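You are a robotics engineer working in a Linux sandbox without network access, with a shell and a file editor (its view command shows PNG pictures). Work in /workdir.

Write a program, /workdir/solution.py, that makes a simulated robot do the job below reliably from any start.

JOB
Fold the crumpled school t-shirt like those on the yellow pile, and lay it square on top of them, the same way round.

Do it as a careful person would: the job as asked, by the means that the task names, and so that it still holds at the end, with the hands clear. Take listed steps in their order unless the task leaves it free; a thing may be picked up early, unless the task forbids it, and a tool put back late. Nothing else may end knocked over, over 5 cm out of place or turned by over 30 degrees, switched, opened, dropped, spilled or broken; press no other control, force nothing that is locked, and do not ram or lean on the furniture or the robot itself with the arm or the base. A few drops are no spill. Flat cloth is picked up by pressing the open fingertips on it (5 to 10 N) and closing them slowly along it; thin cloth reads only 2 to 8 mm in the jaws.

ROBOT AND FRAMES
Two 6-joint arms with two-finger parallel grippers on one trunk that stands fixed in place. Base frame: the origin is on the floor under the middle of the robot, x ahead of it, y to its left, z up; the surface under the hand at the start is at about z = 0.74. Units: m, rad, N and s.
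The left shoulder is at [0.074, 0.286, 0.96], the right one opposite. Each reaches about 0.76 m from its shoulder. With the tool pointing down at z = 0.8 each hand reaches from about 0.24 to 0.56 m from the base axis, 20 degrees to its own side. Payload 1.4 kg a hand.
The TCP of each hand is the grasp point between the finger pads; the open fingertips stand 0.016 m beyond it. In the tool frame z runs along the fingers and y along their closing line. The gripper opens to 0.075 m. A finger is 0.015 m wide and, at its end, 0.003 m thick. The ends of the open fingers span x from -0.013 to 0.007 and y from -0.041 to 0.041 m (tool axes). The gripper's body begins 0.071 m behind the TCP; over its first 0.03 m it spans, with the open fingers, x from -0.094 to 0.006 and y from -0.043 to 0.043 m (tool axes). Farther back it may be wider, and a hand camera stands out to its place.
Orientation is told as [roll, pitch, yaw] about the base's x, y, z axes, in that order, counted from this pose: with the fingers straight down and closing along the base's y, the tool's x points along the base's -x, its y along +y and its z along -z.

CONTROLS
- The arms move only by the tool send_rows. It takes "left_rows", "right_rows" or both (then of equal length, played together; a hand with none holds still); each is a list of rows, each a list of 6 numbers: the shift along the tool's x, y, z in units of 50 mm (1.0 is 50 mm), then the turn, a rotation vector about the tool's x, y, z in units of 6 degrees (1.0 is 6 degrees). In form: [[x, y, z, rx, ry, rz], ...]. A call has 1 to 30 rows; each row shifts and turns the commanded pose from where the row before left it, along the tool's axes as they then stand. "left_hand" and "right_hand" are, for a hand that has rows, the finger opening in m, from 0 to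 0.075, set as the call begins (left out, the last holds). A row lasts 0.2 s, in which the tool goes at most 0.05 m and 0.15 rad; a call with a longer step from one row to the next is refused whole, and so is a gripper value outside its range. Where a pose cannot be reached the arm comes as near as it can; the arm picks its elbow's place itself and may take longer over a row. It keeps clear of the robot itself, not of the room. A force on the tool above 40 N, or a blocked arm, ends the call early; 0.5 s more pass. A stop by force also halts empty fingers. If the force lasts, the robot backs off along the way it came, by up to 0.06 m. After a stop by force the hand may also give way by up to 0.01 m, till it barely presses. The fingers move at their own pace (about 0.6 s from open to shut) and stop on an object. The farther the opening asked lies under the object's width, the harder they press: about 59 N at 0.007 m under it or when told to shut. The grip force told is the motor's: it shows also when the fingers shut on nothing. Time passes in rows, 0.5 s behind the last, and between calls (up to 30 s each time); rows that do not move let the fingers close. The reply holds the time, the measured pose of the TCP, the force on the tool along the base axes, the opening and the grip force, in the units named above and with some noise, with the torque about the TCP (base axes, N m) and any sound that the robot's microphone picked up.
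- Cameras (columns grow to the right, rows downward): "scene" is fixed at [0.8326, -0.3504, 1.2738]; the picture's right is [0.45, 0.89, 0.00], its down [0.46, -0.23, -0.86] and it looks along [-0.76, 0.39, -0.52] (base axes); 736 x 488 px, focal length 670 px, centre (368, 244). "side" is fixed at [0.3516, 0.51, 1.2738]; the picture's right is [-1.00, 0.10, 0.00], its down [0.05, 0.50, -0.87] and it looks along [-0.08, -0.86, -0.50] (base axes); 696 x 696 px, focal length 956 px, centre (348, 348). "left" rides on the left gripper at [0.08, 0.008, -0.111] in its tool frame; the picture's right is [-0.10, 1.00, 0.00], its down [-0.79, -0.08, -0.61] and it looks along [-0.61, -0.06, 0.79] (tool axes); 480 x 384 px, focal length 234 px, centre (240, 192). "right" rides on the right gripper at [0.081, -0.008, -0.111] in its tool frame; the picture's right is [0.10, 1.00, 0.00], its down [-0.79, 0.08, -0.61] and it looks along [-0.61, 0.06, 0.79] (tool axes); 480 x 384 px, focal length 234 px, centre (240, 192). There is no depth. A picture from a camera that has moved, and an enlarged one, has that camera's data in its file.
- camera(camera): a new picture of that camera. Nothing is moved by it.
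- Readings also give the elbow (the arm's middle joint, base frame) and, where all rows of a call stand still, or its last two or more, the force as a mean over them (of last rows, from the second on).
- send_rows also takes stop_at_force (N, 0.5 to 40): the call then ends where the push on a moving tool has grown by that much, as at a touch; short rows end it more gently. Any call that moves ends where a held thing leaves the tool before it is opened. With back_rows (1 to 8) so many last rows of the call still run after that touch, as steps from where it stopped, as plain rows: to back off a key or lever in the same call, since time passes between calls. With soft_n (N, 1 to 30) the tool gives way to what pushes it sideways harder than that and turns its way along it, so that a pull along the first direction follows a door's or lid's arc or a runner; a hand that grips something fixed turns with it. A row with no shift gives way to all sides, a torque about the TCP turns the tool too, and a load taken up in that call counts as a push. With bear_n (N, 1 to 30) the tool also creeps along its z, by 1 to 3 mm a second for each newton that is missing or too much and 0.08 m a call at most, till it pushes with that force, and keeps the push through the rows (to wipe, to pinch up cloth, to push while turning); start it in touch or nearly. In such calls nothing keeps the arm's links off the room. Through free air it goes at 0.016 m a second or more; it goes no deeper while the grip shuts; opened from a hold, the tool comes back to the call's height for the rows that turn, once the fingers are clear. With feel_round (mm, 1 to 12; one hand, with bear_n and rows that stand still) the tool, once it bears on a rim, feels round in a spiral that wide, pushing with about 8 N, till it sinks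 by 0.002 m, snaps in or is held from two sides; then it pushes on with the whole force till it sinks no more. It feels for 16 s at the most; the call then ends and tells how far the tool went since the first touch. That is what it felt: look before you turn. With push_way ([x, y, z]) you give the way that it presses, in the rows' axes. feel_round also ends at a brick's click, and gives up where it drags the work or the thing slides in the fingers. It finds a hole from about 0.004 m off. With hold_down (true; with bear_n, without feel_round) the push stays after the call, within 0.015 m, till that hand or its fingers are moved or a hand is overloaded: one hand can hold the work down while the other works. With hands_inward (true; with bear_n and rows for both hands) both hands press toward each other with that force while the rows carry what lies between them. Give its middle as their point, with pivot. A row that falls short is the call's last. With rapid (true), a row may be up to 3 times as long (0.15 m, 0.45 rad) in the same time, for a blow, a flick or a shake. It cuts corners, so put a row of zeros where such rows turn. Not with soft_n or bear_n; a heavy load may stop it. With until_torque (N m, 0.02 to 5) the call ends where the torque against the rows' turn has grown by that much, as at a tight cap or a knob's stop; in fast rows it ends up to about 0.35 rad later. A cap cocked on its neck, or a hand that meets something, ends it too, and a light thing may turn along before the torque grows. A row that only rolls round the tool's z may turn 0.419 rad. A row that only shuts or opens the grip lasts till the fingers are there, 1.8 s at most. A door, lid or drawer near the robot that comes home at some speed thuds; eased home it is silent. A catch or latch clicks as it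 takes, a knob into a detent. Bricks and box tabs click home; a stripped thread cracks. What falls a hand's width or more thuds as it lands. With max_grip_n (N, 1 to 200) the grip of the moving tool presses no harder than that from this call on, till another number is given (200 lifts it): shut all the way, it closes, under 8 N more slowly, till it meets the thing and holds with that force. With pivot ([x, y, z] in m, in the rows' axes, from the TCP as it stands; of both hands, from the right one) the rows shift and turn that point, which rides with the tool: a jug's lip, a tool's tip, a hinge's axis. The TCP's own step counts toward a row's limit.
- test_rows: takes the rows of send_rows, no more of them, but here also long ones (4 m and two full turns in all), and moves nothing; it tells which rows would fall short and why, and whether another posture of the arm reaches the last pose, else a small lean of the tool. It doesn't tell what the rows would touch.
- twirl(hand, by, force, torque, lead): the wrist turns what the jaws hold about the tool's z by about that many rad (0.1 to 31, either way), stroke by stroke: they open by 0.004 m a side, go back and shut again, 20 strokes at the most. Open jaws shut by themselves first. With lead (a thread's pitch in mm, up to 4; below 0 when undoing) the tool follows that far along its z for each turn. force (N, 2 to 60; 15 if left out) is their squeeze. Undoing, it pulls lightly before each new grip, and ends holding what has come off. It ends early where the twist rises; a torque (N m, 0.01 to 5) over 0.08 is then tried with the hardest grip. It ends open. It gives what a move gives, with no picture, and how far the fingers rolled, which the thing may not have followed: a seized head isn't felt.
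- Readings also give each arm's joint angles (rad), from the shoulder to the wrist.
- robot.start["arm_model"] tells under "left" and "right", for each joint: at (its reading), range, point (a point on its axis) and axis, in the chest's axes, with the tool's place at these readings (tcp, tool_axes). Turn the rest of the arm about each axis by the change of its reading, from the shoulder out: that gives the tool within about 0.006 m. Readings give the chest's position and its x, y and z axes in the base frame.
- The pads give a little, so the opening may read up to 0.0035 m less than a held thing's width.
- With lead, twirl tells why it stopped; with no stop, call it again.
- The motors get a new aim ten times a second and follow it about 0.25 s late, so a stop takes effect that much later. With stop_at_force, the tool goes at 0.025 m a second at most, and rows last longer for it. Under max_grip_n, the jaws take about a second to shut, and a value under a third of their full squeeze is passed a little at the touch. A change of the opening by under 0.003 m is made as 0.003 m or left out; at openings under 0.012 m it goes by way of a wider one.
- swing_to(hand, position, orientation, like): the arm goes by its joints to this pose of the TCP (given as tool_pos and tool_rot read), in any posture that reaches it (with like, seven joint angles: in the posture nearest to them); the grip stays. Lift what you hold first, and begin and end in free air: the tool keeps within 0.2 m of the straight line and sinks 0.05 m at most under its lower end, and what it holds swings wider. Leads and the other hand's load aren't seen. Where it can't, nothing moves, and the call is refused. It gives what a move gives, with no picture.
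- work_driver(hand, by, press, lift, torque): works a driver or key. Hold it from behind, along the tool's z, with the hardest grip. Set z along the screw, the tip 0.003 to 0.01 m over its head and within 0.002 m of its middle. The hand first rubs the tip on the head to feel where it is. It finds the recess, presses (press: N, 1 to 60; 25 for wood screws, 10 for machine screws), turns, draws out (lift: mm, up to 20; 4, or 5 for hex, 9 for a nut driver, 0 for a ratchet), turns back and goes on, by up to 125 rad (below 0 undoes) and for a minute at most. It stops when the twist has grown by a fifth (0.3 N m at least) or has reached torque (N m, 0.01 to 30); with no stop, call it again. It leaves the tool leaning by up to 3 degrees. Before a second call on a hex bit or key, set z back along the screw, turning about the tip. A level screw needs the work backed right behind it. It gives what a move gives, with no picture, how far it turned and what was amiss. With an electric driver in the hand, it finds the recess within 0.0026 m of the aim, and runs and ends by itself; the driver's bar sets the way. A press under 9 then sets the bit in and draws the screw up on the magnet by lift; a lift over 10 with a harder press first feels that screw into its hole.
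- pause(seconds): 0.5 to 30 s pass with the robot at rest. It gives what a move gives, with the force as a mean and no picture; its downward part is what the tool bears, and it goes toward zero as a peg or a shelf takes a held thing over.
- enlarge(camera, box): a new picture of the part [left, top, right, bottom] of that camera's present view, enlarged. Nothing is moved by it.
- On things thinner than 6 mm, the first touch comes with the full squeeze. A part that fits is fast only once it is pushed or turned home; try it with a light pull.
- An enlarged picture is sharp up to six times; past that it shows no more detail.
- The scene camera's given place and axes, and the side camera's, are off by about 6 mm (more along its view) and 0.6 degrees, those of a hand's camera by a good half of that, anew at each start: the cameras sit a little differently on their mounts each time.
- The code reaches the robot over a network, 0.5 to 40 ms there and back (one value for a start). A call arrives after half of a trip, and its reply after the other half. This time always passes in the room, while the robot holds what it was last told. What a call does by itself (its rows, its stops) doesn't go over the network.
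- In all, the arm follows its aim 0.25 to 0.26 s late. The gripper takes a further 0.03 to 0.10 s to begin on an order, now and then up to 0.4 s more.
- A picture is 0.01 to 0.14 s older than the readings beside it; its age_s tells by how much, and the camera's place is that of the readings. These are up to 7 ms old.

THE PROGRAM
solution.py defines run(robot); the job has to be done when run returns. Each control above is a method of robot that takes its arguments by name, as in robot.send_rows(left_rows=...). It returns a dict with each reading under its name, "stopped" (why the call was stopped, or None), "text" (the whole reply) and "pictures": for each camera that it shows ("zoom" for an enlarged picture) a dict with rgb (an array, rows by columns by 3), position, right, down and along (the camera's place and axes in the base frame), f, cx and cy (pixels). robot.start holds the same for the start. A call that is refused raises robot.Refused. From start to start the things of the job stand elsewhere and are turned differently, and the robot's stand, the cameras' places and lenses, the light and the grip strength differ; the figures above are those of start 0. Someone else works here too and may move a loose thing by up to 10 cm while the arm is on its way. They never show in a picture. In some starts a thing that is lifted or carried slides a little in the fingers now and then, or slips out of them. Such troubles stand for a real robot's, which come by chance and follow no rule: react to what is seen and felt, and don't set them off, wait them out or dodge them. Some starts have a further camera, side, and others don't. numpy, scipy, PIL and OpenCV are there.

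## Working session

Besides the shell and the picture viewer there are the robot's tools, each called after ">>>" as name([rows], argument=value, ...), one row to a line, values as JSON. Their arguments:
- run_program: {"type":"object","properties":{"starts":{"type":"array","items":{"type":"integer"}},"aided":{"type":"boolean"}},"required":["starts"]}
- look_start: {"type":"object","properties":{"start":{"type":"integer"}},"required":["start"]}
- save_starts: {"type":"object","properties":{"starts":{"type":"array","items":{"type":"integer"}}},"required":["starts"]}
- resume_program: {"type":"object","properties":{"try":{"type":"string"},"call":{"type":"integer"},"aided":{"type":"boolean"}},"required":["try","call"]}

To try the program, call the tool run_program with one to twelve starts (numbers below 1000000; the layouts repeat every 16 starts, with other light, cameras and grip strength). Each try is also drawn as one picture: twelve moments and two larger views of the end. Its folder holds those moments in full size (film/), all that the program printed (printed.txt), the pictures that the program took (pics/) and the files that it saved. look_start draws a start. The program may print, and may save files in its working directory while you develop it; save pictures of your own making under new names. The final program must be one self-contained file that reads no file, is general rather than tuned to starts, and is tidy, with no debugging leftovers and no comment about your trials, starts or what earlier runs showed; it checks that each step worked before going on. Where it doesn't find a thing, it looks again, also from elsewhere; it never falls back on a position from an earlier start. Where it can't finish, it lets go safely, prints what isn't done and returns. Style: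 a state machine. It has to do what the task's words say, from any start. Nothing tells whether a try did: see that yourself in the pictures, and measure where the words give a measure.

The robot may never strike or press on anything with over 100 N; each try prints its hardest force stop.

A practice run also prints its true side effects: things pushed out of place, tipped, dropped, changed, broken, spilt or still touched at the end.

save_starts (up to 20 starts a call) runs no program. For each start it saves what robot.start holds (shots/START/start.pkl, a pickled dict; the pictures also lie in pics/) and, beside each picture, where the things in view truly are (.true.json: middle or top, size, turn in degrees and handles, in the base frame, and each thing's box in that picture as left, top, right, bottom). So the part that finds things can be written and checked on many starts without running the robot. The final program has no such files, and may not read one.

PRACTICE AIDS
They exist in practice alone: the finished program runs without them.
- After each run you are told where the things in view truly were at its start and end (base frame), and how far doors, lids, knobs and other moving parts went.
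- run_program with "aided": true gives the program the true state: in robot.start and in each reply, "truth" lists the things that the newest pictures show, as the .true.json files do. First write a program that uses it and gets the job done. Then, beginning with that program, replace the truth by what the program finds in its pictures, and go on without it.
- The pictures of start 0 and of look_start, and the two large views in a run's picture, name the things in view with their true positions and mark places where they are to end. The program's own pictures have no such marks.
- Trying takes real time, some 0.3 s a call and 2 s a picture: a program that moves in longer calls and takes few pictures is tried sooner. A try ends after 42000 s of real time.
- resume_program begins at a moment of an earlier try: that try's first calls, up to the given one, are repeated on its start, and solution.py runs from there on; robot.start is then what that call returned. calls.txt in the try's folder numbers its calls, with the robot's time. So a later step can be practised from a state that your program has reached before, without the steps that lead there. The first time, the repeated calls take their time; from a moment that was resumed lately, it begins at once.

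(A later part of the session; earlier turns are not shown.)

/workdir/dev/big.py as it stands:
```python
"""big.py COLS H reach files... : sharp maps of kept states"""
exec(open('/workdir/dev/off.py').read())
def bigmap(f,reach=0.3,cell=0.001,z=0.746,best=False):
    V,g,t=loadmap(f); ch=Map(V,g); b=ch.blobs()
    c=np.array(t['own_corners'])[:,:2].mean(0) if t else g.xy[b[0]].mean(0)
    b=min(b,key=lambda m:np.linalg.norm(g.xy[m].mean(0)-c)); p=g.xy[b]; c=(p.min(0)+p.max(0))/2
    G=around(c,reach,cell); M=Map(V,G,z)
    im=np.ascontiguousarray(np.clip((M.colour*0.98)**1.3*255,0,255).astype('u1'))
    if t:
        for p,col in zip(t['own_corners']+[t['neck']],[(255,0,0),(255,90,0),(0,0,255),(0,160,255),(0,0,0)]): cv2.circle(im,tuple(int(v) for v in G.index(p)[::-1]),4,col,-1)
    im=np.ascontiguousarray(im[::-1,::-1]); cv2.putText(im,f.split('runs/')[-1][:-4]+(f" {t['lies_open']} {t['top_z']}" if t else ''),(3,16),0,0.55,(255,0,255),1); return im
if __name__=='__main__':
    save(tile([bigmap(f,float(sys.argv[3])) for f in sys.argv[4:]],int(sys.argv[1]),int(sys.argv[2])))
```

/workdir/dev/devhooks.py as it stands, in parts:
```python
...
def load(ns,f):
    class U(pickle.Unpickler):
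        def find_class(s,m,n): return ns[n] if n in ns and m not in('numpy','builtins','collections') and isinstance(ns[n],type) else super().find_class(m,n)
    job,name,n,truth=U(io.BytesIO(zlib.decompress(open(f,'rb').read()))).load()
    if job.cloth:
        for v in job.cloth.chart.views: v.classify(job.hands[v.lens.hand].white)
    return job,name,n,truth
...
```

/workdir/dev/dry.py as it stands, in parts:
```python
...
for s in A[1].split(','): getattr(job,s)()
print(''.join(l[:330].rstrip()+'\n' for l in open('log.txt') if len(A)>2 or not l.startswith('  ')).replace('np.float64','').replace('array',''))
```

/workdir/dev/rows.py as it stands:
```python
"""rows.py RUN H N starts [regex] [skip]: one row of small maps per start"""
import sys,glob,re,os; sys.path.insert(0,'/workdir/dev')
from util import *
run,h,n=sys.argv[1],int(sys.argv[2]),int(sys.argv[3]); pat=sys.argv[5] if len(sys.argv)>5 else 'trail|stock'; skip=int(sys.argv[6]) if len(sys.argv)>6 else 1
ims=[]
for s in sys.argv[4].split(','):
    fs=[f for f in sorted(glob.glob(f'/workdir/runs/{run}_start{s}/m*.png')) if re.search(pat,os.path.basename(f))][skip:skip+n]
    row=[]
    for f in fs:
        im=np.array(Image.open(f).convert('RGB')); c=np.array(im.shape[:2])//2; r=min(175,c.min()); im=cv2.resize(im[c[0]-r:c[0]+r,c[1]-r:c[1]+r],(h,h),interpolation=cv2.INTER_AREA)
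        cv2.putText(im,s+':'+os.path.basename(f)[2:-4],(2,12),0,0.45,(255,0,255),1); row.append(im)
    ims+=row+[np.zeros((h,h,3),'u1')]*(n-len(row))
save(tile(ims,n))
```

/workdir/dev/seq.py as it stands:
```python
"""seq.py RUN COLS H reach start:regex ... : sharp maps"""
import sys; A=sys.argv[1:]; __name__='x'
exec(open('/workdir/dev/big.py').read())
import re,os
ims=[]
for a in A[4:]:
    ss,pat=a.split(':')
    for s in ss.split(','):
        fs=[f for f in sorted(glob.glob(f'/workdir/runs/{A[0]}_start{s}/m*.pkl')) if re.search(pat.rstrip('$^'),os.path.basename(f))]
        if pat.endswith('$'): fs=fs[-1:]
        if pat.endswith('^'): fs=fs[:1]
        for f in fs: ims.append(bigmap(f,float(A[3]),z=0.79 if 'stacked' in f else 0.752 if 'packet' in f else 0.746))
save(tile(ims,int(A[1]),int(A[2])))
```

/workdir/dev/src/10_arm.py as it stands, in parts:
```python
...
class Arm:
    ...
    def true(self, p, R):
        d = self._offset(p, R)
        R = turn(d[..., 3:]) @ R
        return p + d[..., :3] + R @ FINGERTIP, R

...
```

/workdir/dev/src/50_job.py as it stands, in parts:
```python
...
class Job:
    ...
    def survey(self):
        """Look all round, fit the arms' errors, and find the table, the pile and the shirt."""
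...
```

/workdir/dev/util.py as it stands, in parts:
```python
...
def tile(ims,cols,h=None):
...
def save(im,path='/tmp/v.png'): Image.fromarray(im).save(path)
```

View /tmp/v.png

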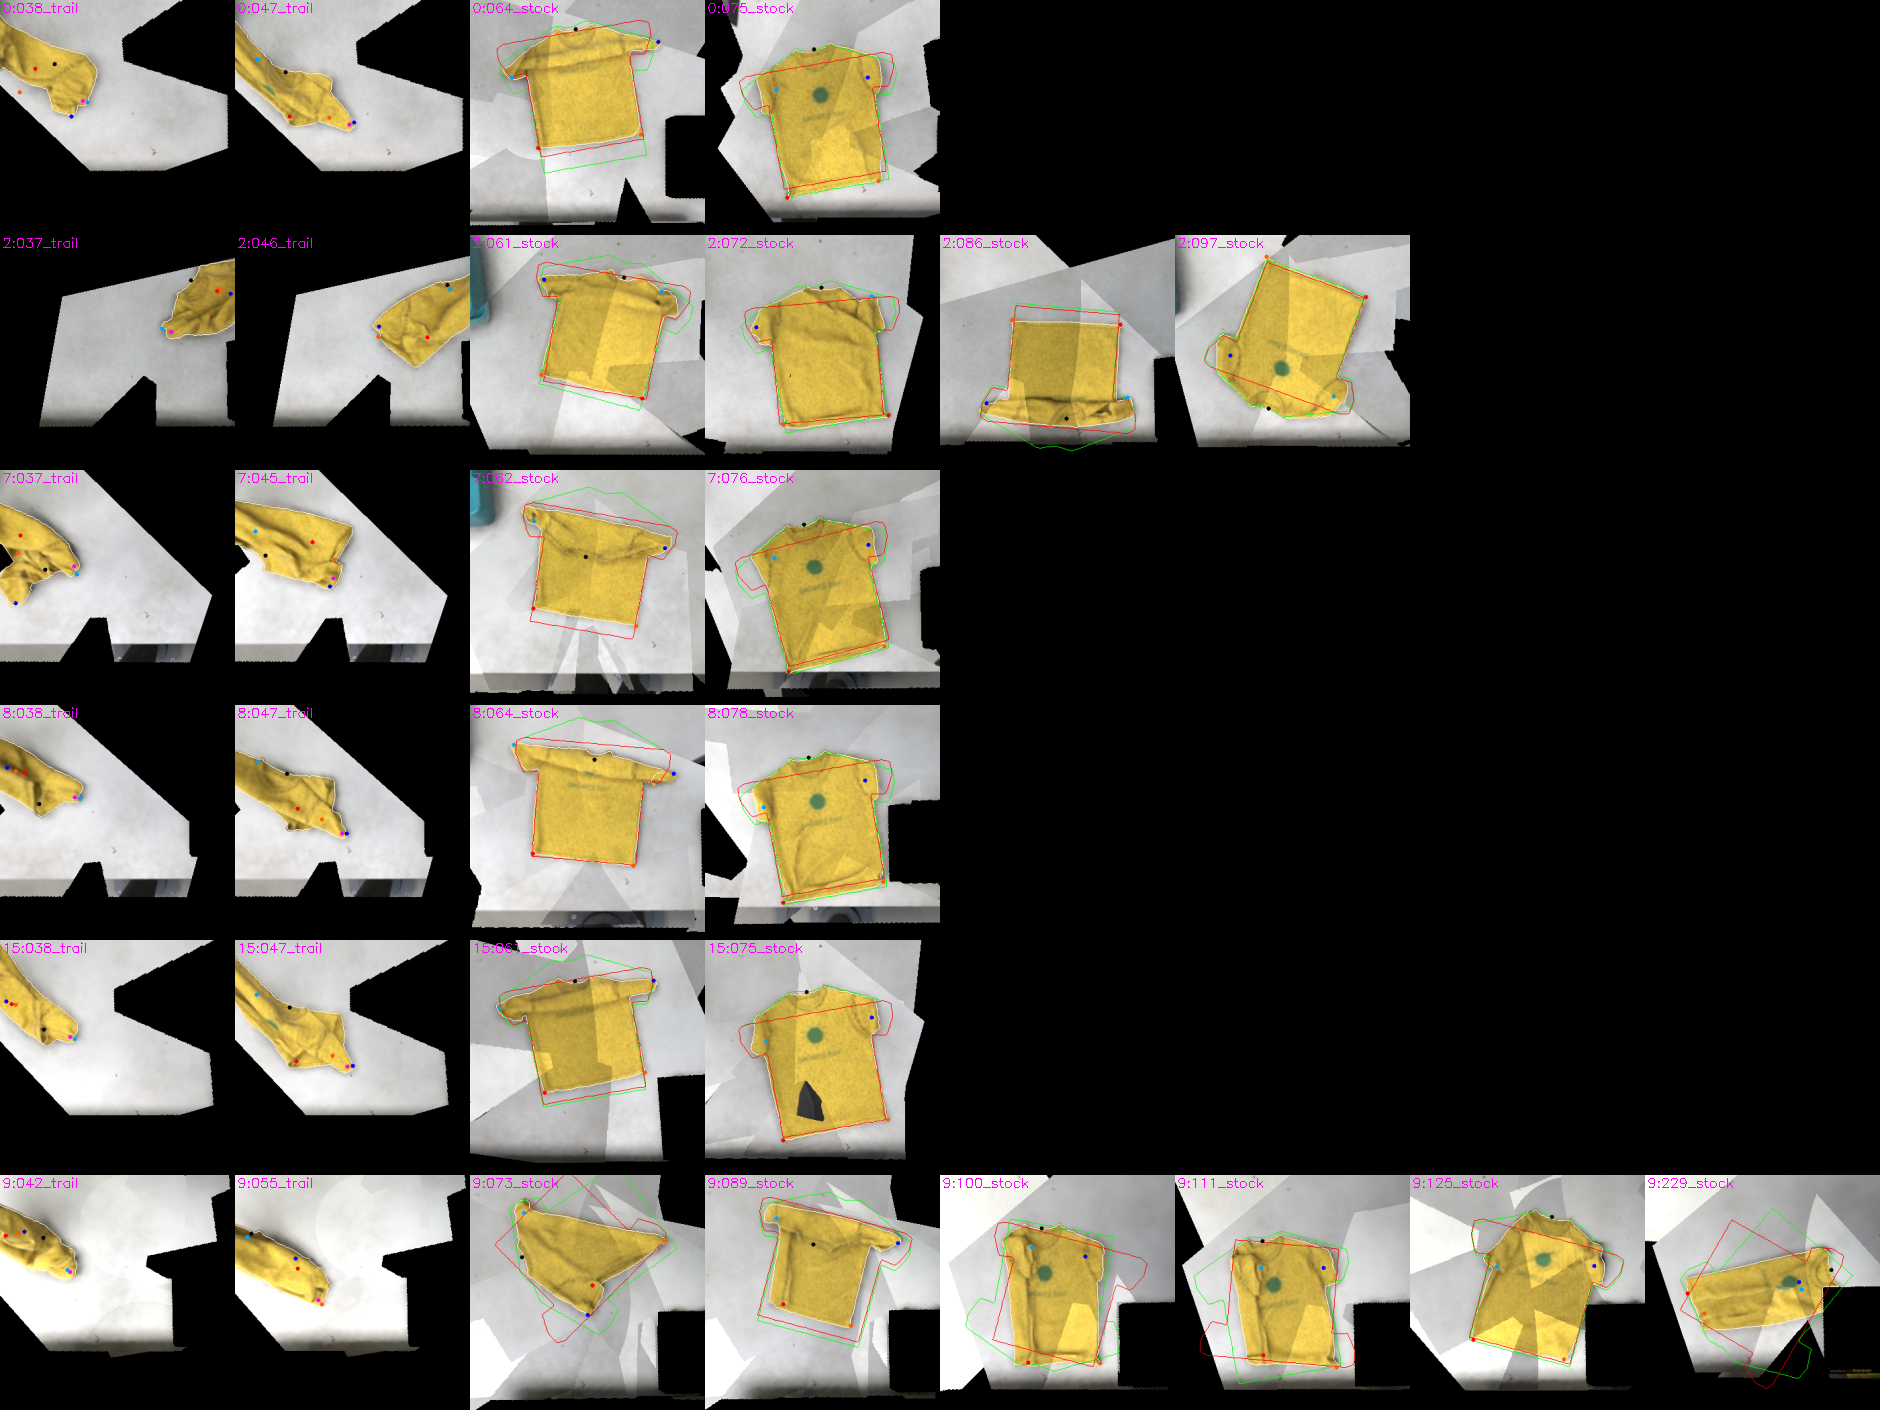

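```bash
cd /workdir; python dev/rows.py 026 235 8 1,3,5,6,10,11; for s in 1 3 5 6 10 11; do echo $s $(grep -E '\] (spread|stock) [0-9]' runs/026_start$s/log.txt | awk '{print $1,$4,$5,($4=="stock"?$6:"")}' | tail -n +2| tr '\n' ' '); done
```

```text
1 [63 spread 0.377 [69 stock 0.354 0.411 [92 stock 0.315 0.367 [118 spread 0.464 [127 stock 0.689 0.721 [138 stock 0.556 0.62 [162 spread 0.46 [171 stock 0.796 0.906 [182 stock 0.91 0.888 [203 stock 0.381 0.431 [228 spread 0.507 [234 stock 0.689 0.711 [245 stock 0.737 0.734
3 [54 spread 0.395 [60 stock 0.311 0.362 [68 spread 0.308 [74 stock 0.446 0.518 [83 spread 0.348 [89 stock 0.533 0.605 [99 spread 0.401 [105 stock 0.57 0.647 [128 spread 0.376 [137 stock 0.264 0.307 [161 stock 0.268 0.312 [187 spread 0.47 [196 stock 0.555 0.628 [215 stock 0.6 0.667 [240 spread 0.468 [249 stock 0.454 0.516 [258 spread 0.487 [264 stock 0.587 0.671
5
6 [59 spread 0.403 [65 stock 0.377 0.438 [73 spread 0.408 [82 stock 0.461 0.526 [90 spread 0.356 [99 stock 0.644 0.685 [117 stock 0.63 0.676 [141 spread 0.416 [147 stock 0.668 0.661 [155 spread 0.509 [164 stock 0.605 0.661 [173 spread 0.497 [182 stock 0.73 0.834 [193 stock 0.92 0.829
10 [62 spread 0.406 [68 stock 0.505 0.567 [75 spread 0.345 [81 stock 0.694 0.702 [98 stock 0.68 0.698 [125 spread 0.508 [134 stock 0.646 0.679 [143 spread 0.491 [152 stock 0.716 0.813 [163 stock 0.924 0.86
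11 [55 spread 0.312 [61 stock 0.218 0.253 [68 spread 0.225 [74 stock 0.201 0.233 [80 spread 0.171 [101 spread 0.431 [107 stock 0.716 0.81 [118 stock 0.905 0.829 [171 stock 0.469 0.527 [195 spread 0.437 [201 stock 0.729 0.768 [212 stock 0.62 0.678
```

View /tmp/v.png

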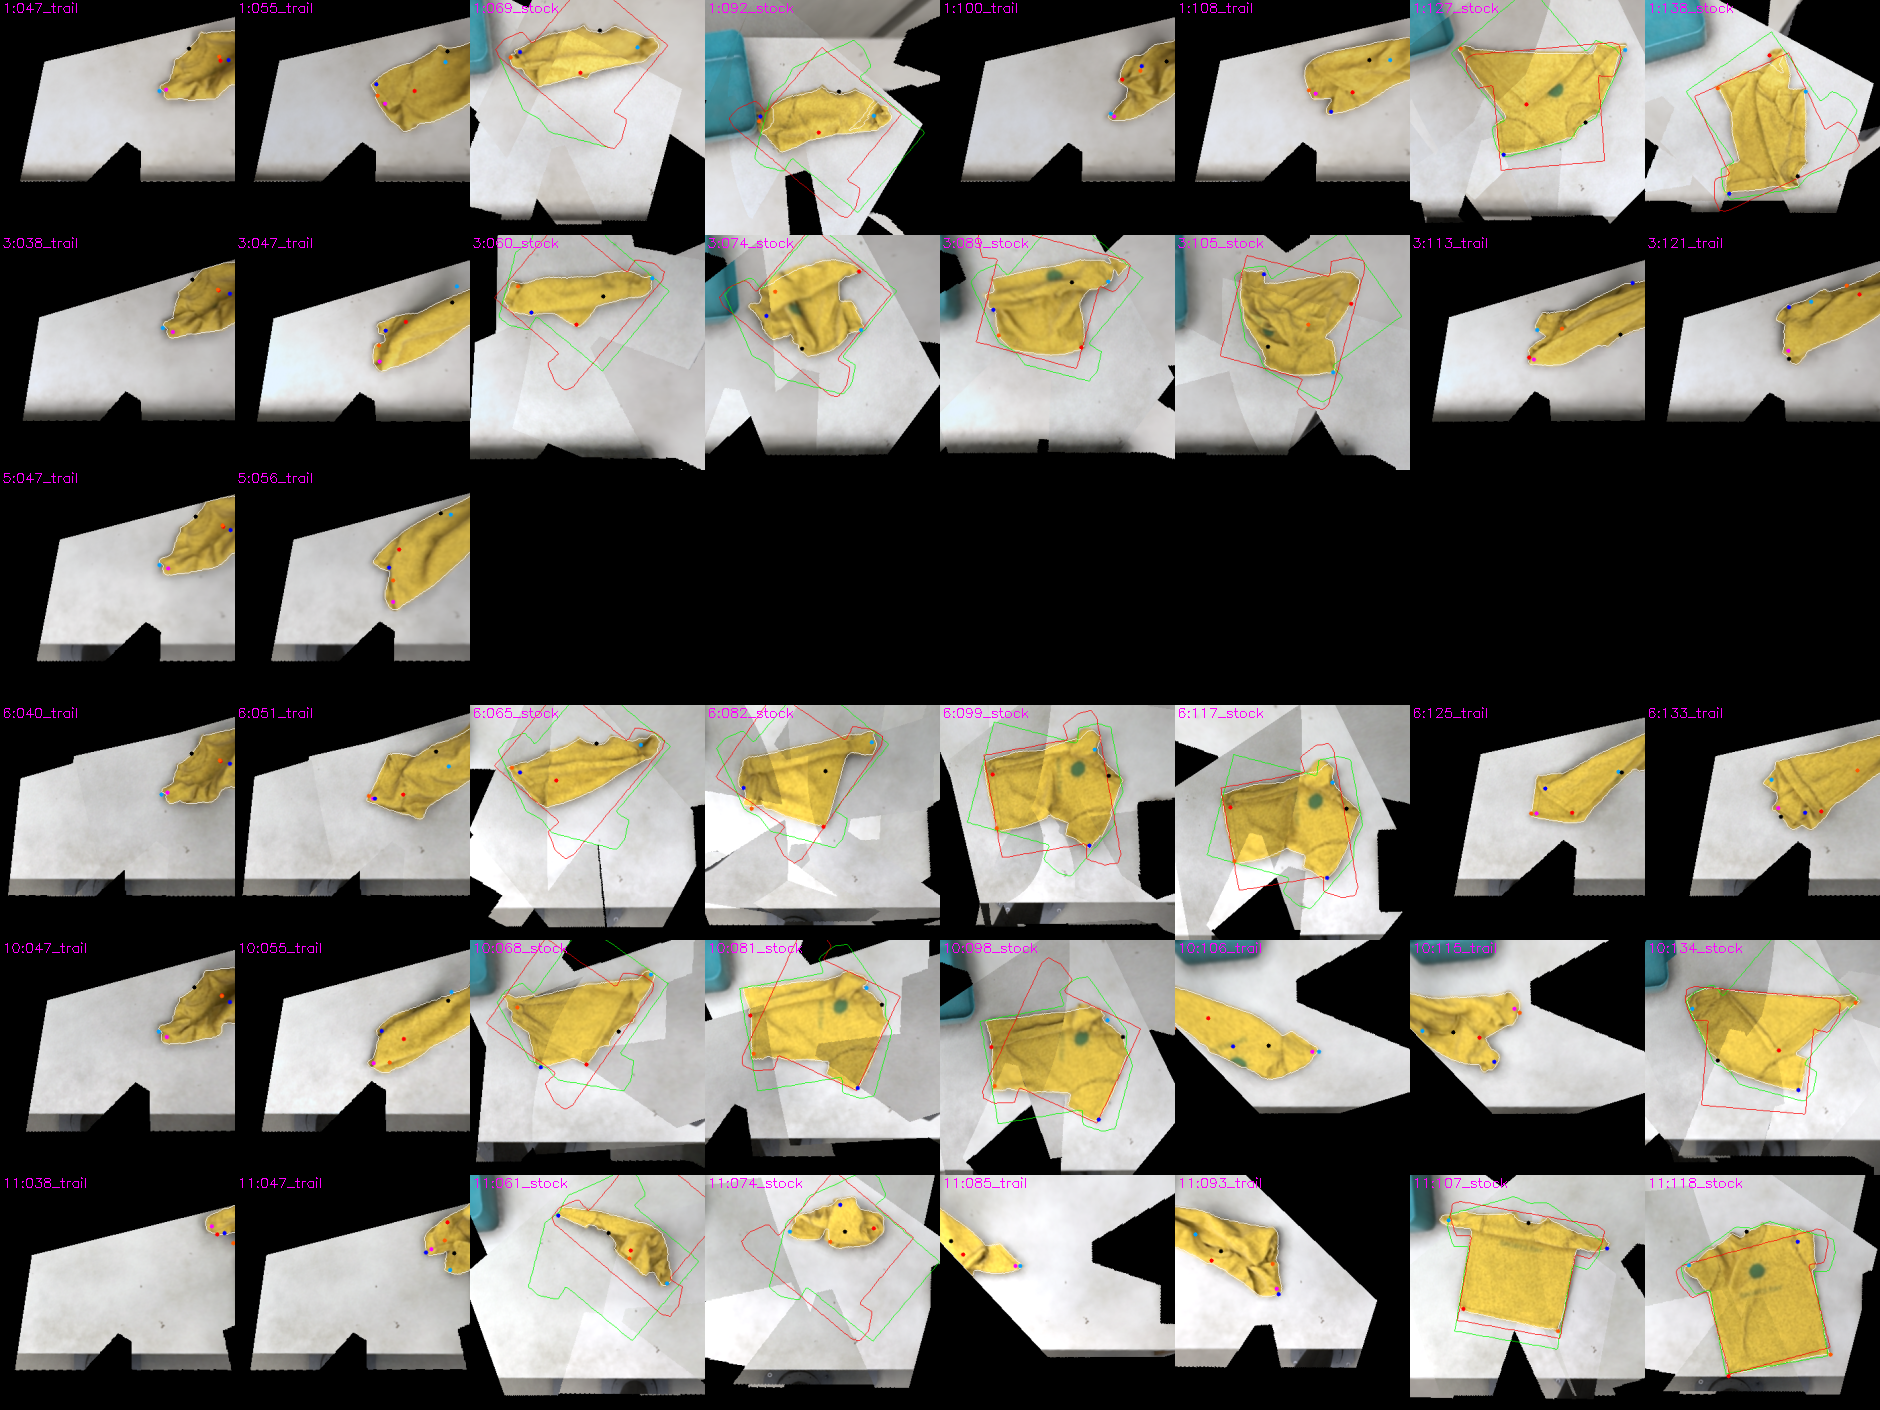

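```bash
cd /workdir; head -c 1200 runs/026_start3/calls.txt; echo; sed -n '66,68p' runs/026_start3/calls.txt | cut -c1-600; python - <<'EOF'
import json,glob
for f in glob.glob('shots/3/pics/*.true.json')+glob.glob('shots/3/*.true.json'):
    for t in json.load(open(f)):
        if 'basket' in str(t.get('name')): print(t)
EOF
grep -v truth runs/026_start3/log.txt | sed -n '/STATE spread/,$p' | sed 's/np.float64//g; s/array//g; s/\([0-9]\.[0-9]\{3\}\)[0-9]*/\1/g; s/  */ /g' | head -48 | cut -c1-260
```

```text
1 1.8 s send_rows
2 1.9 s camera
3 1.9 s camera
4 3.8 s send_rows
5 3.9 s camera
6 3.9 s camera
7 5.6 s send_rows
8 5.7 s camera
9 5.7 s camera
10 7.6 s send_rows
11 7.7 s camera
12 7.7 s camera
13 10.2 s send_rows
14 10.2 s camera
15 10.3 s camera
16 11.8 s send_rows
17 11.9 s camera
18 11.9 s camera
19 13.2 s send_rows
20 13.3 s camera
21 13.3 s camera
22 24.4 s send_rows
23 24.4 s camera
24 26.1 s send_rows
25 26.1 s camera
26 28.2 s send_rows
27 28.3 s camera
28 34.7 s send_rows
29 34.7 s camera
30 34.8 s camera
31 40.3 s send_rows
32 41.4 s send_rows
33 42.3 s send_rows
34 44.1 s send_rows
35 51.2 s send_rows
36 52.4 s send_rows
37 56.2 s send_rows
38 56.3 s camera
39 57.5 s send_rows
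40 60.7 s send_rows
41 61.8 s send_rows
42 62.7 s send_rows
43 64.4 s send_rows
44 71.4 s send_rows
45 72.3 s send_rows
46 76.2 s send_rows
47 76.2 s camera
48 78.6 s send_rows
49 79.7 s send_rows
50 80.6 s send_rows
51 82.5 s send_rows
52 86.2 s send_rows
53 87.0 s send_rows
54 87.8 s send_rows
55 93.6 s send_rows
56 94.5 s send_rows
57 95.5 s send_rows
58 98.3 s send_rows
59 98.3 s camera
60 98.4 s camera
61 101.7 s send_rows
62 103.0 s send_rows
63 103.9 s send_rows
64 105.8 s send_rows
65 110
66 111.1 s send_rows
67 112.2 s send_rows
68 113.0 s send_rows
[51 82s 1642] STATE spread
 52 86.2s dt3.7 real135 l n13 tip[ 0.251 -0.072 1.221] lag[ 1. -2. 1.] F[-0.6, 1.4, -0.3] w0.004 | r n13 tip[ 0.249 -0.426 1.219] lag[-0. 4. -1.] F[1.1, -0.1, 2.4] w0.003 [] 
 53 87.0s dt0.8 real33 l n1 tip[ 0.25 -0.057 1.22 ] lag[-0. -3. -1.] F[-1.6, 2.0, -5.8] w0.004 | r n1 tip[ 0.249 -0.439 1.218] lag[-1. 7. -2.] F[-1.5, -0.4, 1.8] w0.003 [] 
 54 87.8s dt0.8 real29 l n1 tip[ 0.25 -0.041 1.222] lag[-1. -5. 1.] F[0.7, -6.0, 4.4] w0.004 | r n1 tip[ 0.249 -0.452 1.216] lag[-0. 11. -4.] F[0.6, 3.2, 0.6] w0.003 [] 
[54 88s 1839] spread 0.395 [ 0.45 -0.235] [0.985 0.174]
 55 93.6s dt5.8 real187 l n23 tip[ 0.62 -0.009 0.774] lag[ 7. -2. 5.] F[-4.8, 1.6, 1.3] w0.004 | r n23 tip[ 0.682 -0.395 0.774] lag[ 1. -0. 4.] F[0.0, 2.4, 1.9] w0.003 [] 
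 56 94.5s dt0.9 real23 l n1 tip[ 0.619 -0.005 0.771] lag[ 3. 2. -1.] F[2.4, -1.3, -0.6] w0.030 | r n1 tip[ 0.681 -0.397 0.773] lag[-0. -3. 1.] F[-2.4, 1.0, 0.5] w0.029 ['left_hand', 'right_hand'] 
 57 95.5s dt1.0 real21 l n2 tip[ 0.618 -0.004 0.848] lag[ 2. 3. -2.] F[-4.1, 3.8, -0.9] w0.030 | r n2 tip[ 0.681 -0.397 0.847] lag[-0. -2. -3.] F[-1.2, 1.0, -2.0] w0.029 [] 
 58 98.3s dt2.8 real12 l n10 tip[0.406 0.006 1.183] lag[-2. -2. 3.] F[2.4, -2.3, 3.0] w0.074 | r n10 tip[ 0.448 -0.249 1.174] lag[4. 0. 4.] F[0.5, -0.9, -0.2] w0.075 ['rapid', 'left_hand', 'right_hand'] 
[60 98s 2085] STATE take_stock
[60 98s 2086] stock 0.311 0.362 [ 0.533 -0.373] [0.643 0.766] False
[60 98s 2086] STATE take_corners
 61 101.7s dt3.4 real8 l n8 tip[0.628 0.004 0.814] lag[0. 2. 4.] F[-9.1, 3.5, 1.0] w0.04 | r n8 tip[ 0.563 -0.199 0.813] lag[-1. 1. 4.] F[-8.7, -2.4, 0.9] w0.04 ['rapid', 'left_hand', 'right_hand'] 
 62 103.0s dt1.3 real16 l n3 tip[0.632 0. 0.754] lag[ 4. -2. 9.] F[-1.7, -0.2, 2.1] w0.04 | r n3 tip[ 0.564 -0.198 0.747] lag[0. 2. 2.] F[2.8, 2.4, 0.4] w0.04 [] 
 63 103.9s dt0.9 real22 l n2 tip[ 0.631 -0.002 0.748] lag[ 3. -4. 3.] F[-6.3, 2.7, 1.3] w0.04 | r n2 tip[ 0.564 -0.198 0.742] lag[ 0. 3. -3.] F[0.1, 0.3, 1.8] w0.04 ['bear_n'] 
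 64 105.8s dt1.9 real53 l n1 tip[ 0.632 -0.004 0.747] lag[ 4. -6. 5.] F[6.9, -2.1, 2.8] w0.002 | r n1 tip[ 0.566 -0.199 0.742] lag[2. 1. 6.] F[-4.1, -0.5, 1.5] w0.002 ['max_grip_n', 'left_hand', 'right_hand'] 
[64 106s 2184] STATE spread
 65 110.3s dt4.5 real109 l n16 tip[ 0.254 -0.127 1.222] lag[ 4. -2. 2.] F[0.0, 2.9, -4.2] w0.002 | r n16 tip[ 0.25 -0.37 1.223] lag[1. 5. 3.] F[0.3, -0.5, 3.0] w0.002 [] 
 66 111.1s dt0.8 real19 l n1 tip[ 0.254 -0.111 1.222] lag[-1. -2. -0.] F[1.4, -4.7, 4.6] w0.002 | r n1 tip[ 0.25 -0.388 1.221] lag[-0. -0. -2.] F[0.3, 0.2, 3.2] w0.002 [] 
 67 112.2s dt1.1 real25 l n2 tip[ 0.252 -0.097 1.223] lag[-3. -6. 1.] F[-0.2, -7.0, 4.8] w0.002 | r n2 tip[ 0.25 -0.403 1.221] lag[ 0. 3. -3.] F[-0.2, 3.2, -3.9] w0.002 [] 
 68 113.0s dt0.8 real19 l n1 tip[ 0.252 -0.085 1.231] lag[ -4. -12. 9.] F[1.2, -10.1, 4.8] w0.002 | r n1 tip[ 0.252 -0.412 1.218] lag[ 2. 11. -6.] F[-0.2, 7.2, -2.9] w0.002 [] 
[68 113s 2357] spread 0.308 [ 0.45 -0.205] [0.94 0.342]
 69 117.8s dt4.8 real106 l n18 tip[ 0.587 -0.005 0.775] lag[ 1. -12. 5.] F[5.8, -5.7, -0.4] w0.002 | r n18 tip[ 0.697 -0.285 0.773] lag[ 6. -5. 3.] F[-1.0, 2.4, 1.1] w0.002 [] 
 70 118.8s dt1.0 real20 l n1 tip[0.582 0.004 0.771] lag[-4. 1. -1.] F[-0.8, 1.1, 1.2] w0.030 | r n1 tip[ 0.698 -0.292 0.774] lag[ 5. -9. 2.] F[1.2, -0.2, -0.2] w0.029 ['left_hand', 'right_hand'] 
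 71 119.8s dt1.0 real12 l n2 tip[0.58 0.004 0.843] lag[-5. 1. -7.] F[-5.4, 3.6, -1.3] w0.030 | r n2 tip[ 0.7 -0.292 0.852] lag[ 7. -9. 2.] F[8.3, 1.1, -2.1] w0.029 [] 
 72 122.8s dt3.0 real7 l n11 tip[0.345 0.138 1.146] lag[ 1. 0. -1.] F[0.3, 0.9, -2.4] w0.074 | r n11 tip[ 0.378 -0.286 1.199] lag[-5. 0. 0.] F[1.1, 0.0, 1.1] w0.075 ['rapid', 'left_hand', 'right_hand'] 
[74 123s 2505] STATE take_stock
[74 123s 2505] stock 0.446 0.518 [ 0.748 -0.302] [-0.766 0.643] [ 0.236 -0.043]
[74 123s 2505] STATE take_corners
 75 126.6s dt3.8 real7 l n8 tip[0.604 0.002 0.818] lag[ 3. -1. 9.] F[-7.6, 2.7, 0.9] w0.039 | r n8 tip[ 0.484 -0.217 0.814] lag[-0. -5. 4.] F[0.2, 0.6, 2.7] w0.040 ['rapid', 'left_hand', 'right_hand'] 
 76 127.7s dt1.1 real10 l n3 tip[0.599 0.003 0.747] lag[-1. -0. 3.] F[-0.5, -1.0, 3.6] w0.039 | r n3 tip[ 0.483 -0.214 0.747] lag[-1. -1. 2.] F[-0.4, -0.4, 1.3] w0.040 [] 
 77 128.7s dt1.0 real23 l n2 tip[0.601 0.001 0.748] lag[ 0. -2. 3.] F[3.0, -1.0, 8.0] w0.039 | r n2 tip[ 0.482 -0.213 0.742] lag[-3. -1. -3.] F[-1.4, -0.9, 4.1] w0.040 ['bear_n'] 
 78 130.4s dt1.7 real47 l n1 tip[ 0.601 -0. 0.747] lag[ 0. -3. 5.] F[-10.1, 4.6, 6.3] w0.002 | r n1 tip[ 0.482 -0.213 0.742] lag[-2. -0. 6.] F[-1.5, 0.6, 3.0] w0.003 ['max_grip_n', 'left_hand', 'right_hand'] 
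[78 130s 2593] STATE spread
 79 135.8s dt5.4 real135 l n18 tip[ 0.255 -0.128 1.22 ] lag[ 5. -4. 0.] F[1.2, -3.7, 4.4] w0.002 | r n18 tip[ 0.248 -0.374 1.222] lag[-2. 1. 2.] F[-0.2, 0.0, 0.7] w0.003 [] 
 80 136.6s dt0.8 real23 l n1 tip[ 0.254 -0.111 1.22 ] lag[-1. -1. 0.] F[1.3, -3.8, 5.2] w0.002 | r n1 tip[ 0.247 -0.391 1.223] lag[-0. 1. 1.] F[-0.4, 0.6, 0.2] w0.002 [] 
 81 137.6s dt1.0 real27 l n2 tip[ 0.254 -0.094 1.22 ] lag[-2. -2. -0.] F[1.9, -3.8, 3.7] w0.002 | r n2 tip[ 0.247 -0.41 1.224] lag[-0. 0. 2.] F[-0.5, 0.1, -2.9] w0.003 [] 
 82 138.5s dt0.9 real22 l n1 tip[ 0.253 -0.079 1.221] lag[-4. -4. 2.] F[0.6, -5.6, 4.2] w0.002 | r n1 tip[ 0.246 -0.425 1.223] lag[-1. 3. 0.] F[0.1, 2.4, -0.1] w0.003 [] 
 83 139.6s dt1.1 real29 l n2 tip[ 0.253 -0.071 1.227] lag[ -4. -13. 7.] F[0.4, -1.2, -5.1] w0.002 | r n2 tip[ 0.246 -0.437 1.218] lag[-0. 8. -4.] F[0.5, 6.1, 1.7] w0.003 [] 
[83 140s 2830] spread 0.348 [ 0.435 -0.205] [0.985 0.174]
 84 145.4s dt5.8 real171 l n22 tip[ 0.603 -0.008 0.773] lag[ 1. -9. 3.] F[1.9, -3.0, 0.3] w0.002 | r n22 tip[ 0.669 -0.343 0.78 ] lag[ 7. -2. 10.] F[3.9, 1.6, 0.6] w0.002 [] 
 85 146.3s dt0.9 real23 l n1 tip[ 0.601 -0.004 0.77 ] lag[-1. -1. -1.] F[-4.7, 2.7, 0.5] w0.029 | r n1 tip[ 0.669 -0.346 0.778] lag[ 4. -4. 5.] F[-3.3, -0.6, 0.3] w0.029 ['left_hand', 'right_hand'] 
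 86 147.6s dt1.3 real25 l n2 tip[ 0.599 -0.002 0.848] lag[-3. 0. -2.] F[-1.0, 2.3, 0.7] w0.029 | r n2 tip[ 0.67 -0.348 0.856] lag[ 5. -6. 6.] F[-9.0, 0.5, -0.7] w0.029 [] 
 87 150.4s dt2.8 real13 l n10 tip[ 0.313 -0.023 1.116] lag[1. 0. 0.] F[0.6, -2.6, 3.1] w0.075 | r n10 tip[ 0.385 -0.281 1.203] lag[3. 5. 4.] F[0.4, -0.1, -1.2] w0.074 ['rapid', 'left_hand', 'right_hand'] 
[89 150s 3066] STATE take_stock
[89 150s 3066] stock 0.533 0.605 [ 0.779 -0.341] [-0.766 0.643] [ 0.164 -0.052]
[89 150s 3066] STATE take_corners
 90 154.1s dt3.7 real7 l n8 tip[ 0.625 -0.009 0.813] lag[ 4. -2. 3.] F[-8.2, 3.6, 0.7] w0.04 | r n8 tip[ 0.465 -0.226 0.81 ] lag[-4. -0. 0.] F[-5.7, -0.6, 0.5] w0.039 ['rapid', 'left_hand', 'right_hand'] Traceback (most recent call last):
  File "<stdin>", line 4, in <module>
AttributeError: 'str' object has no attribute 'get'
```

```bash
cd /workdir; python - <<'EOF'
import json,glob,sys
sys.path.insert(0,'dev')
from util import *
for f in sorted(glob.glob('shots/3/**/*.true.json',recursive=True)):
    d=json.load(open(f)); d=d if isinstance(d,list) else [x for v in d.values() if isinstance(v,list) for x in v]
    for t in d:
        if 'basket' in str(t): print(t)
ims=[np.array(Image.open(glob.glob(f'runs/026_start{s}/m*survey.png')[0]).convert('RGB')) for s in (1,3,10,9)]
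ims+=[np.array(Image.open(f).convert('RGB')) for f in sorted(glob.glob('runs/026_start3/film/*.*g'))[2:4]]
save(tile(ims,2,420))
EOF
```

```text
(no output)
```

View /tmp/v.png

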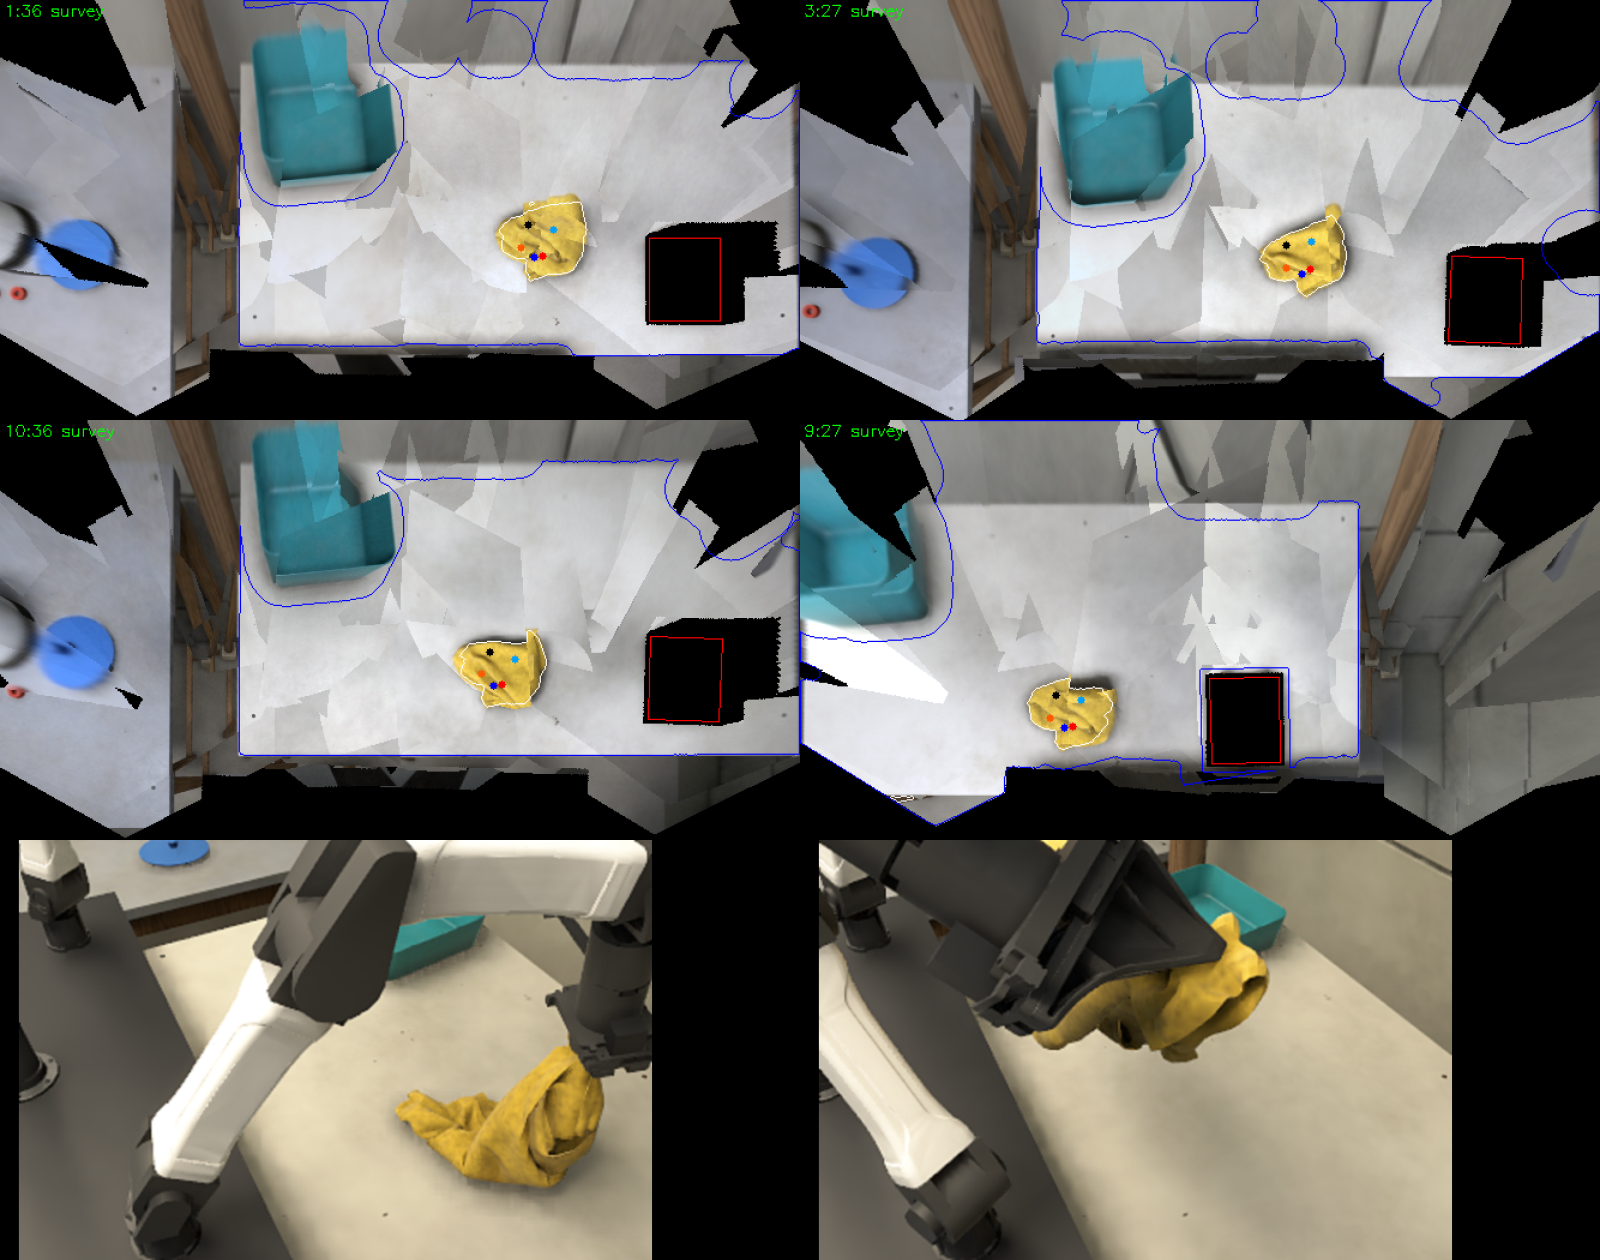

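```bash
cd /workdir; ls shots; cl() { sed 's/np.float64//g; s/array//g; s/\([0-9]\.[0-9]\{3\}\)[0-9]*/\1/g; s/  */ /g'; }; grep -v truth runs/026_start10/log.txt | sed -n '/STATE stage/,$p' | grep -E 'shove|packet|bear_n' | cl | head -24 | cut -c1-220; echo; grep -v truth runs/026_start15/log.txt | sed -n '/STATE stack/,$p' | cl | grep -v rapid | head -22 | cut -c1-200; echo;  grep -o '^\[[0-9]* \|{0.7.*' runs/026_start9/log.txt | grep -B1 '{' | grep -v '^--' | paste - - | awk '{k=$0; sub(/^[^{]*/,"",k); if(k!=p) print; p=k}' | cut -c1-200; python dev/seq.py 026 5 380 0.3 '10:packet'
```

```text
0
1
10
11
12
13
14
15
2
3
4
5
6
7
8
9
[226 410s 6894] shove right 0.21 [-0.524 -0.227 0.131] [-0.279 0.755 -0.216] [0.316 0.136 0.74 ] [ 0.581 -0.678 0.74 ] [ 0.647 -0.716]
 229 416.7s dt0.9 real23 r n2 tip[0.314 0.136 0.753] lag[-1. 0. 8.] F[-2.6, -2.4, 7.2] w0.075 ['bear_n'] 
 230 423.2s dt6.5 real172 r n30 tip[ 0.583 -0.671 0.753] lag[3. 7. 5.] F[-3.8, 8.6, 9.1] w0.075 ['bear_n'] 
[235 429s 7155] packet [ 0.65 -0.651] [0.804 0.595] [0.213 0.192 0.988 0.013] [-0.025 0.006] 0.769
[235 429s 7156] shove right 0.62 [-0.262 0.759 -0.203] [-0.873 0.505 -0.602] [ 0.574 -0.658 0.74 ] [ 0.579 -0.678 0.74 ] [ 0.645 -0.716]
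 238 434.3s dt0.9 real20 r n2 tip[ 0.579 -0.66 0.753] lag[ 5. -2. 8.] F[-3.3, 1.8, 4.6] w0.075 ['bear_n'] 
 239 436.0s dt1.7 real37 r n6 tip[ 0.586 -0.679 0.753] lag[ 6. -1. 3.] F[-1.2, 1.7, 3.2] w0.075 ['bear_n'] 
[244 442s 7263] packet [ 0.678 -0.672] [0.819 0.574] [0.214 0.192 0.985 0.014] [-0.026 0.005] 0.769
[244 442s 7264] shove right 0.62 [-0.262 0.759 -0.203] [-0.846 0.52 -0.588] [ 0.602 -0.677 0.74 ] [ 0.575 -0.676 0.74 ] [ 0.641 -0.714]
 247 447.3s dt0.9 real21 r n2 tip[ 0.605 -0.68 0.756] lag[ 3. -4. 11.] F[1.0, 0.0, 7.1] w0.075 ['bear_n'] 
 248 449.1s dt1.8 real39 r n6 tip[ 0.594 -0.679 0.752] lag[18. -4. -0.] F[3.4, -0.5, 3.3] w0.075 ['bear_n'] 
[254 456s 7379] packet [ 0.682 -0.676] [0.834 0.552] [0.213 0.192 0.98 0.013] [-0.025 0.006] 0.770
[254 456s 7380] shove right 0.62 [-0.262 0.759 -0.203] [-0.82 0.536 -0.574] [ 0.606 -0.679 0.74 ] [ 0.574 -0.675 0.74 ] [ 0.64 -0.714]
 257 461.3s dt0.9 real19 r n2 tip[ 0.609 -0.685 0.756] lag[ 4. -5. 11.] F[0.2, 0.1, 7.7] w0.075 ['bear_n'] 
 258 463.0s dt1.7 real39 r n6 tip[ 0.595 -0.682 0.752] lag[21. -7. -1.] F[3.0, -0.4, 2.9] w0.075 ['bear_n'] 
[264 470s 7486] packet [ 0.684 -0.675] [0.857 0.515] [0.214 0.192 0.984 0.014] [-0.024 0.005] 0.767
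[264 470s 7486] shove right 0.62 [-0.262 0.759 -0.203] [-0.777 0.56 -0.55 ] [ 0.608 -0.674 0.74 ] [ 0.574 -0.675 0.74 ] [ 0.64 -0.714]
 267 475.5s dt1.1 real23 r n2 tip[ 0.611 -0.677 0.754] lag[ 3. -3. 9.] F[-6.9, 6.0, 7.5] w0.075 ['bear_n'] 
 268 477.0s dt1.5 real50 r n5 tip[ 0.593 -0.679 0.751] lag[19. -4. 1.] F[5.4, -1.8, 2.5] w0.075 ['bear_n'] 
[274 484s 7631] packet [ 0.684 -0.677] [0.857 0.515] [0.213 0.191 0.986 0.014] [-0.025 0.006] 0.769
[274 484s 7632] shove right 0.62 [-0.262 0.759 -0.203] [-0.777 0.56 -0.55 ] [ 0.607 -0.676 0.74 ] [ 0.573 -0.675 0.74 ] [ 0.639 -0.713]
 277 489.1s dt1.0 real29 r n2 tip[ 0.611 -0.68 0.756] lag[ 3. -3. 10.] F[-0.8, -0.3, 7.1] w0.075 ['bear_n'] 
 278 490.6s dt1.5 real82 r n5 tip[ 0.594 -0.68 0.753] lag[20. -5. 0.] F[7.4, -2.6, 0.9] w0.075 ['bear_n'] 
[284 498s 7809] packet [ 0.682 -0.676] [0.87 0.492] [0.213 0.192 0.981 0.014] [-0.025 0.005] 0.768

[123 223s 4032] STATE stack
[123 223s 4032] stack right 0.08 [-1.501 0. 0. ] [ 0.457 -0.423] [ 0.202 -0.415]
 125 228.7s dt1.2 real13 r n3 tip[ 0.458 -0.424 0.746] lag[ 0. -1. 1.] F[-2.5, 0.9, 1.6] w0.04 [] 
 126 229.6s dt0.9 real30 r n2 tip[ 0.458 -0.424 0.743] lag[ 0. -1. -2.] F[-2.1, -0.8, 5.1] w0.04 ['bear_n'] 
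 127 231.3s dt1.7 real68 r n1 tip[ 0.462 -0.422 0.743] lag[4. 1. 6.] F[-3.8, 1.5, 5.7] w0.003 ['max_grip_n', 'right_hand'] 
 128 232.9s dt1.6 real49 r n5 tip[ 0.398 -0.421 0.841] lag[1. 0. 2.] F[4.3, -2.1, -1.0] w0.003 [] 
 129 235.6s dt2.7 real89 r n10 tip[ 0.207 -0.416 0.793] lag[ 5. -1. 0.] F[-0.7, 0.6, 3.2] w0.003 [] 
 130 236.5s dt0.9 real30 r n1 tip[ 0.204 -0.414 0.793] lag[-0. 1. 1.] F[0.5, 1.8, 0.9] w0.03 ['right_hand'] 
 131 237.9s dt1.4 real38 r n4 tip[ 0.203 -0.417 0.884] lag[-1. -2. -0.] F[2.3, -1.5, 0.3] w0.03 [] 
[131 238s 4361] STATE square_up
[131 238s 4361] travel plan 1 2.1
[137 248s 4394] on pile [ 0.281 -0.432 0.796] pile [ 0.298 -0.415] 0.0 shift [-0.009 0.017] 0.21 0.043
[137 248s 4395] shove right 0.0 [-0.524 0. 0. ] [-0.272 0. 0. ] [ 0.303 -0.434 0.774] [ 0.296 -0.411 0.774] [ 0.296 -0.411]
 139 252.4s dt1.1 real20 r n3 tip[ 0.302 -0.433 0.786] lag[-1. 1. 7.] F[0.8, -0.6, 21.9] w0.074 [] 
 140 253.4s dt1.0 real46 r n2 tip[ 0.303 -0.433 0.788] lag[-0. 1. 9.] F[1.6, -0.2, 6.9] w0.074 ['bear_n'] 
 141 254.5s dt1.1 real61 r n3 tip[ 0.306 -0.422 0.789] lag[ 9. -10. 3.] F[2.7, -6.1, 9.8] w0.074 ['bear_n'] 
 142 255.7s dt1.2 real42 r n3 tip[ 0.296 -0.411 0.885] lag[-1. -0. 1.] F[2.6, -0.9, 0.8] w0.074 [] 
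[142 256s 4570] STATE square_up
[142 256s 4570] travel plan 2 1.2
[148 265s 4598] on pile [ 0.284 -0.427 0.794] pile [ 0.298 -0.415] 0.0 shift [-0.009 0.015] 0.175 0.036
[148 265s 4598] shove right 0.0 [-0.524 0. 0. ] [-0.314 0. 0. ] [ 0.303 -0.431 0.774] [ 0.296 -0.412 0.774] [ 0.296 -0.412]
 150 269.2s dt1.1 real22 r n3 tip[ 0.302 -0.43 0.786] lag[-1. 1. 6.] F[0.8, -0.1, 23.2] w0.074 [] 

[27 	{0.77: [0.305, -0.115, -89.0], 0.75: [0.315, -0.111, -91.0]}
[137 	{0.77: [0.263, -0.147, -74.0], 0.75: [0.301, -0.118, -84.0]}
```

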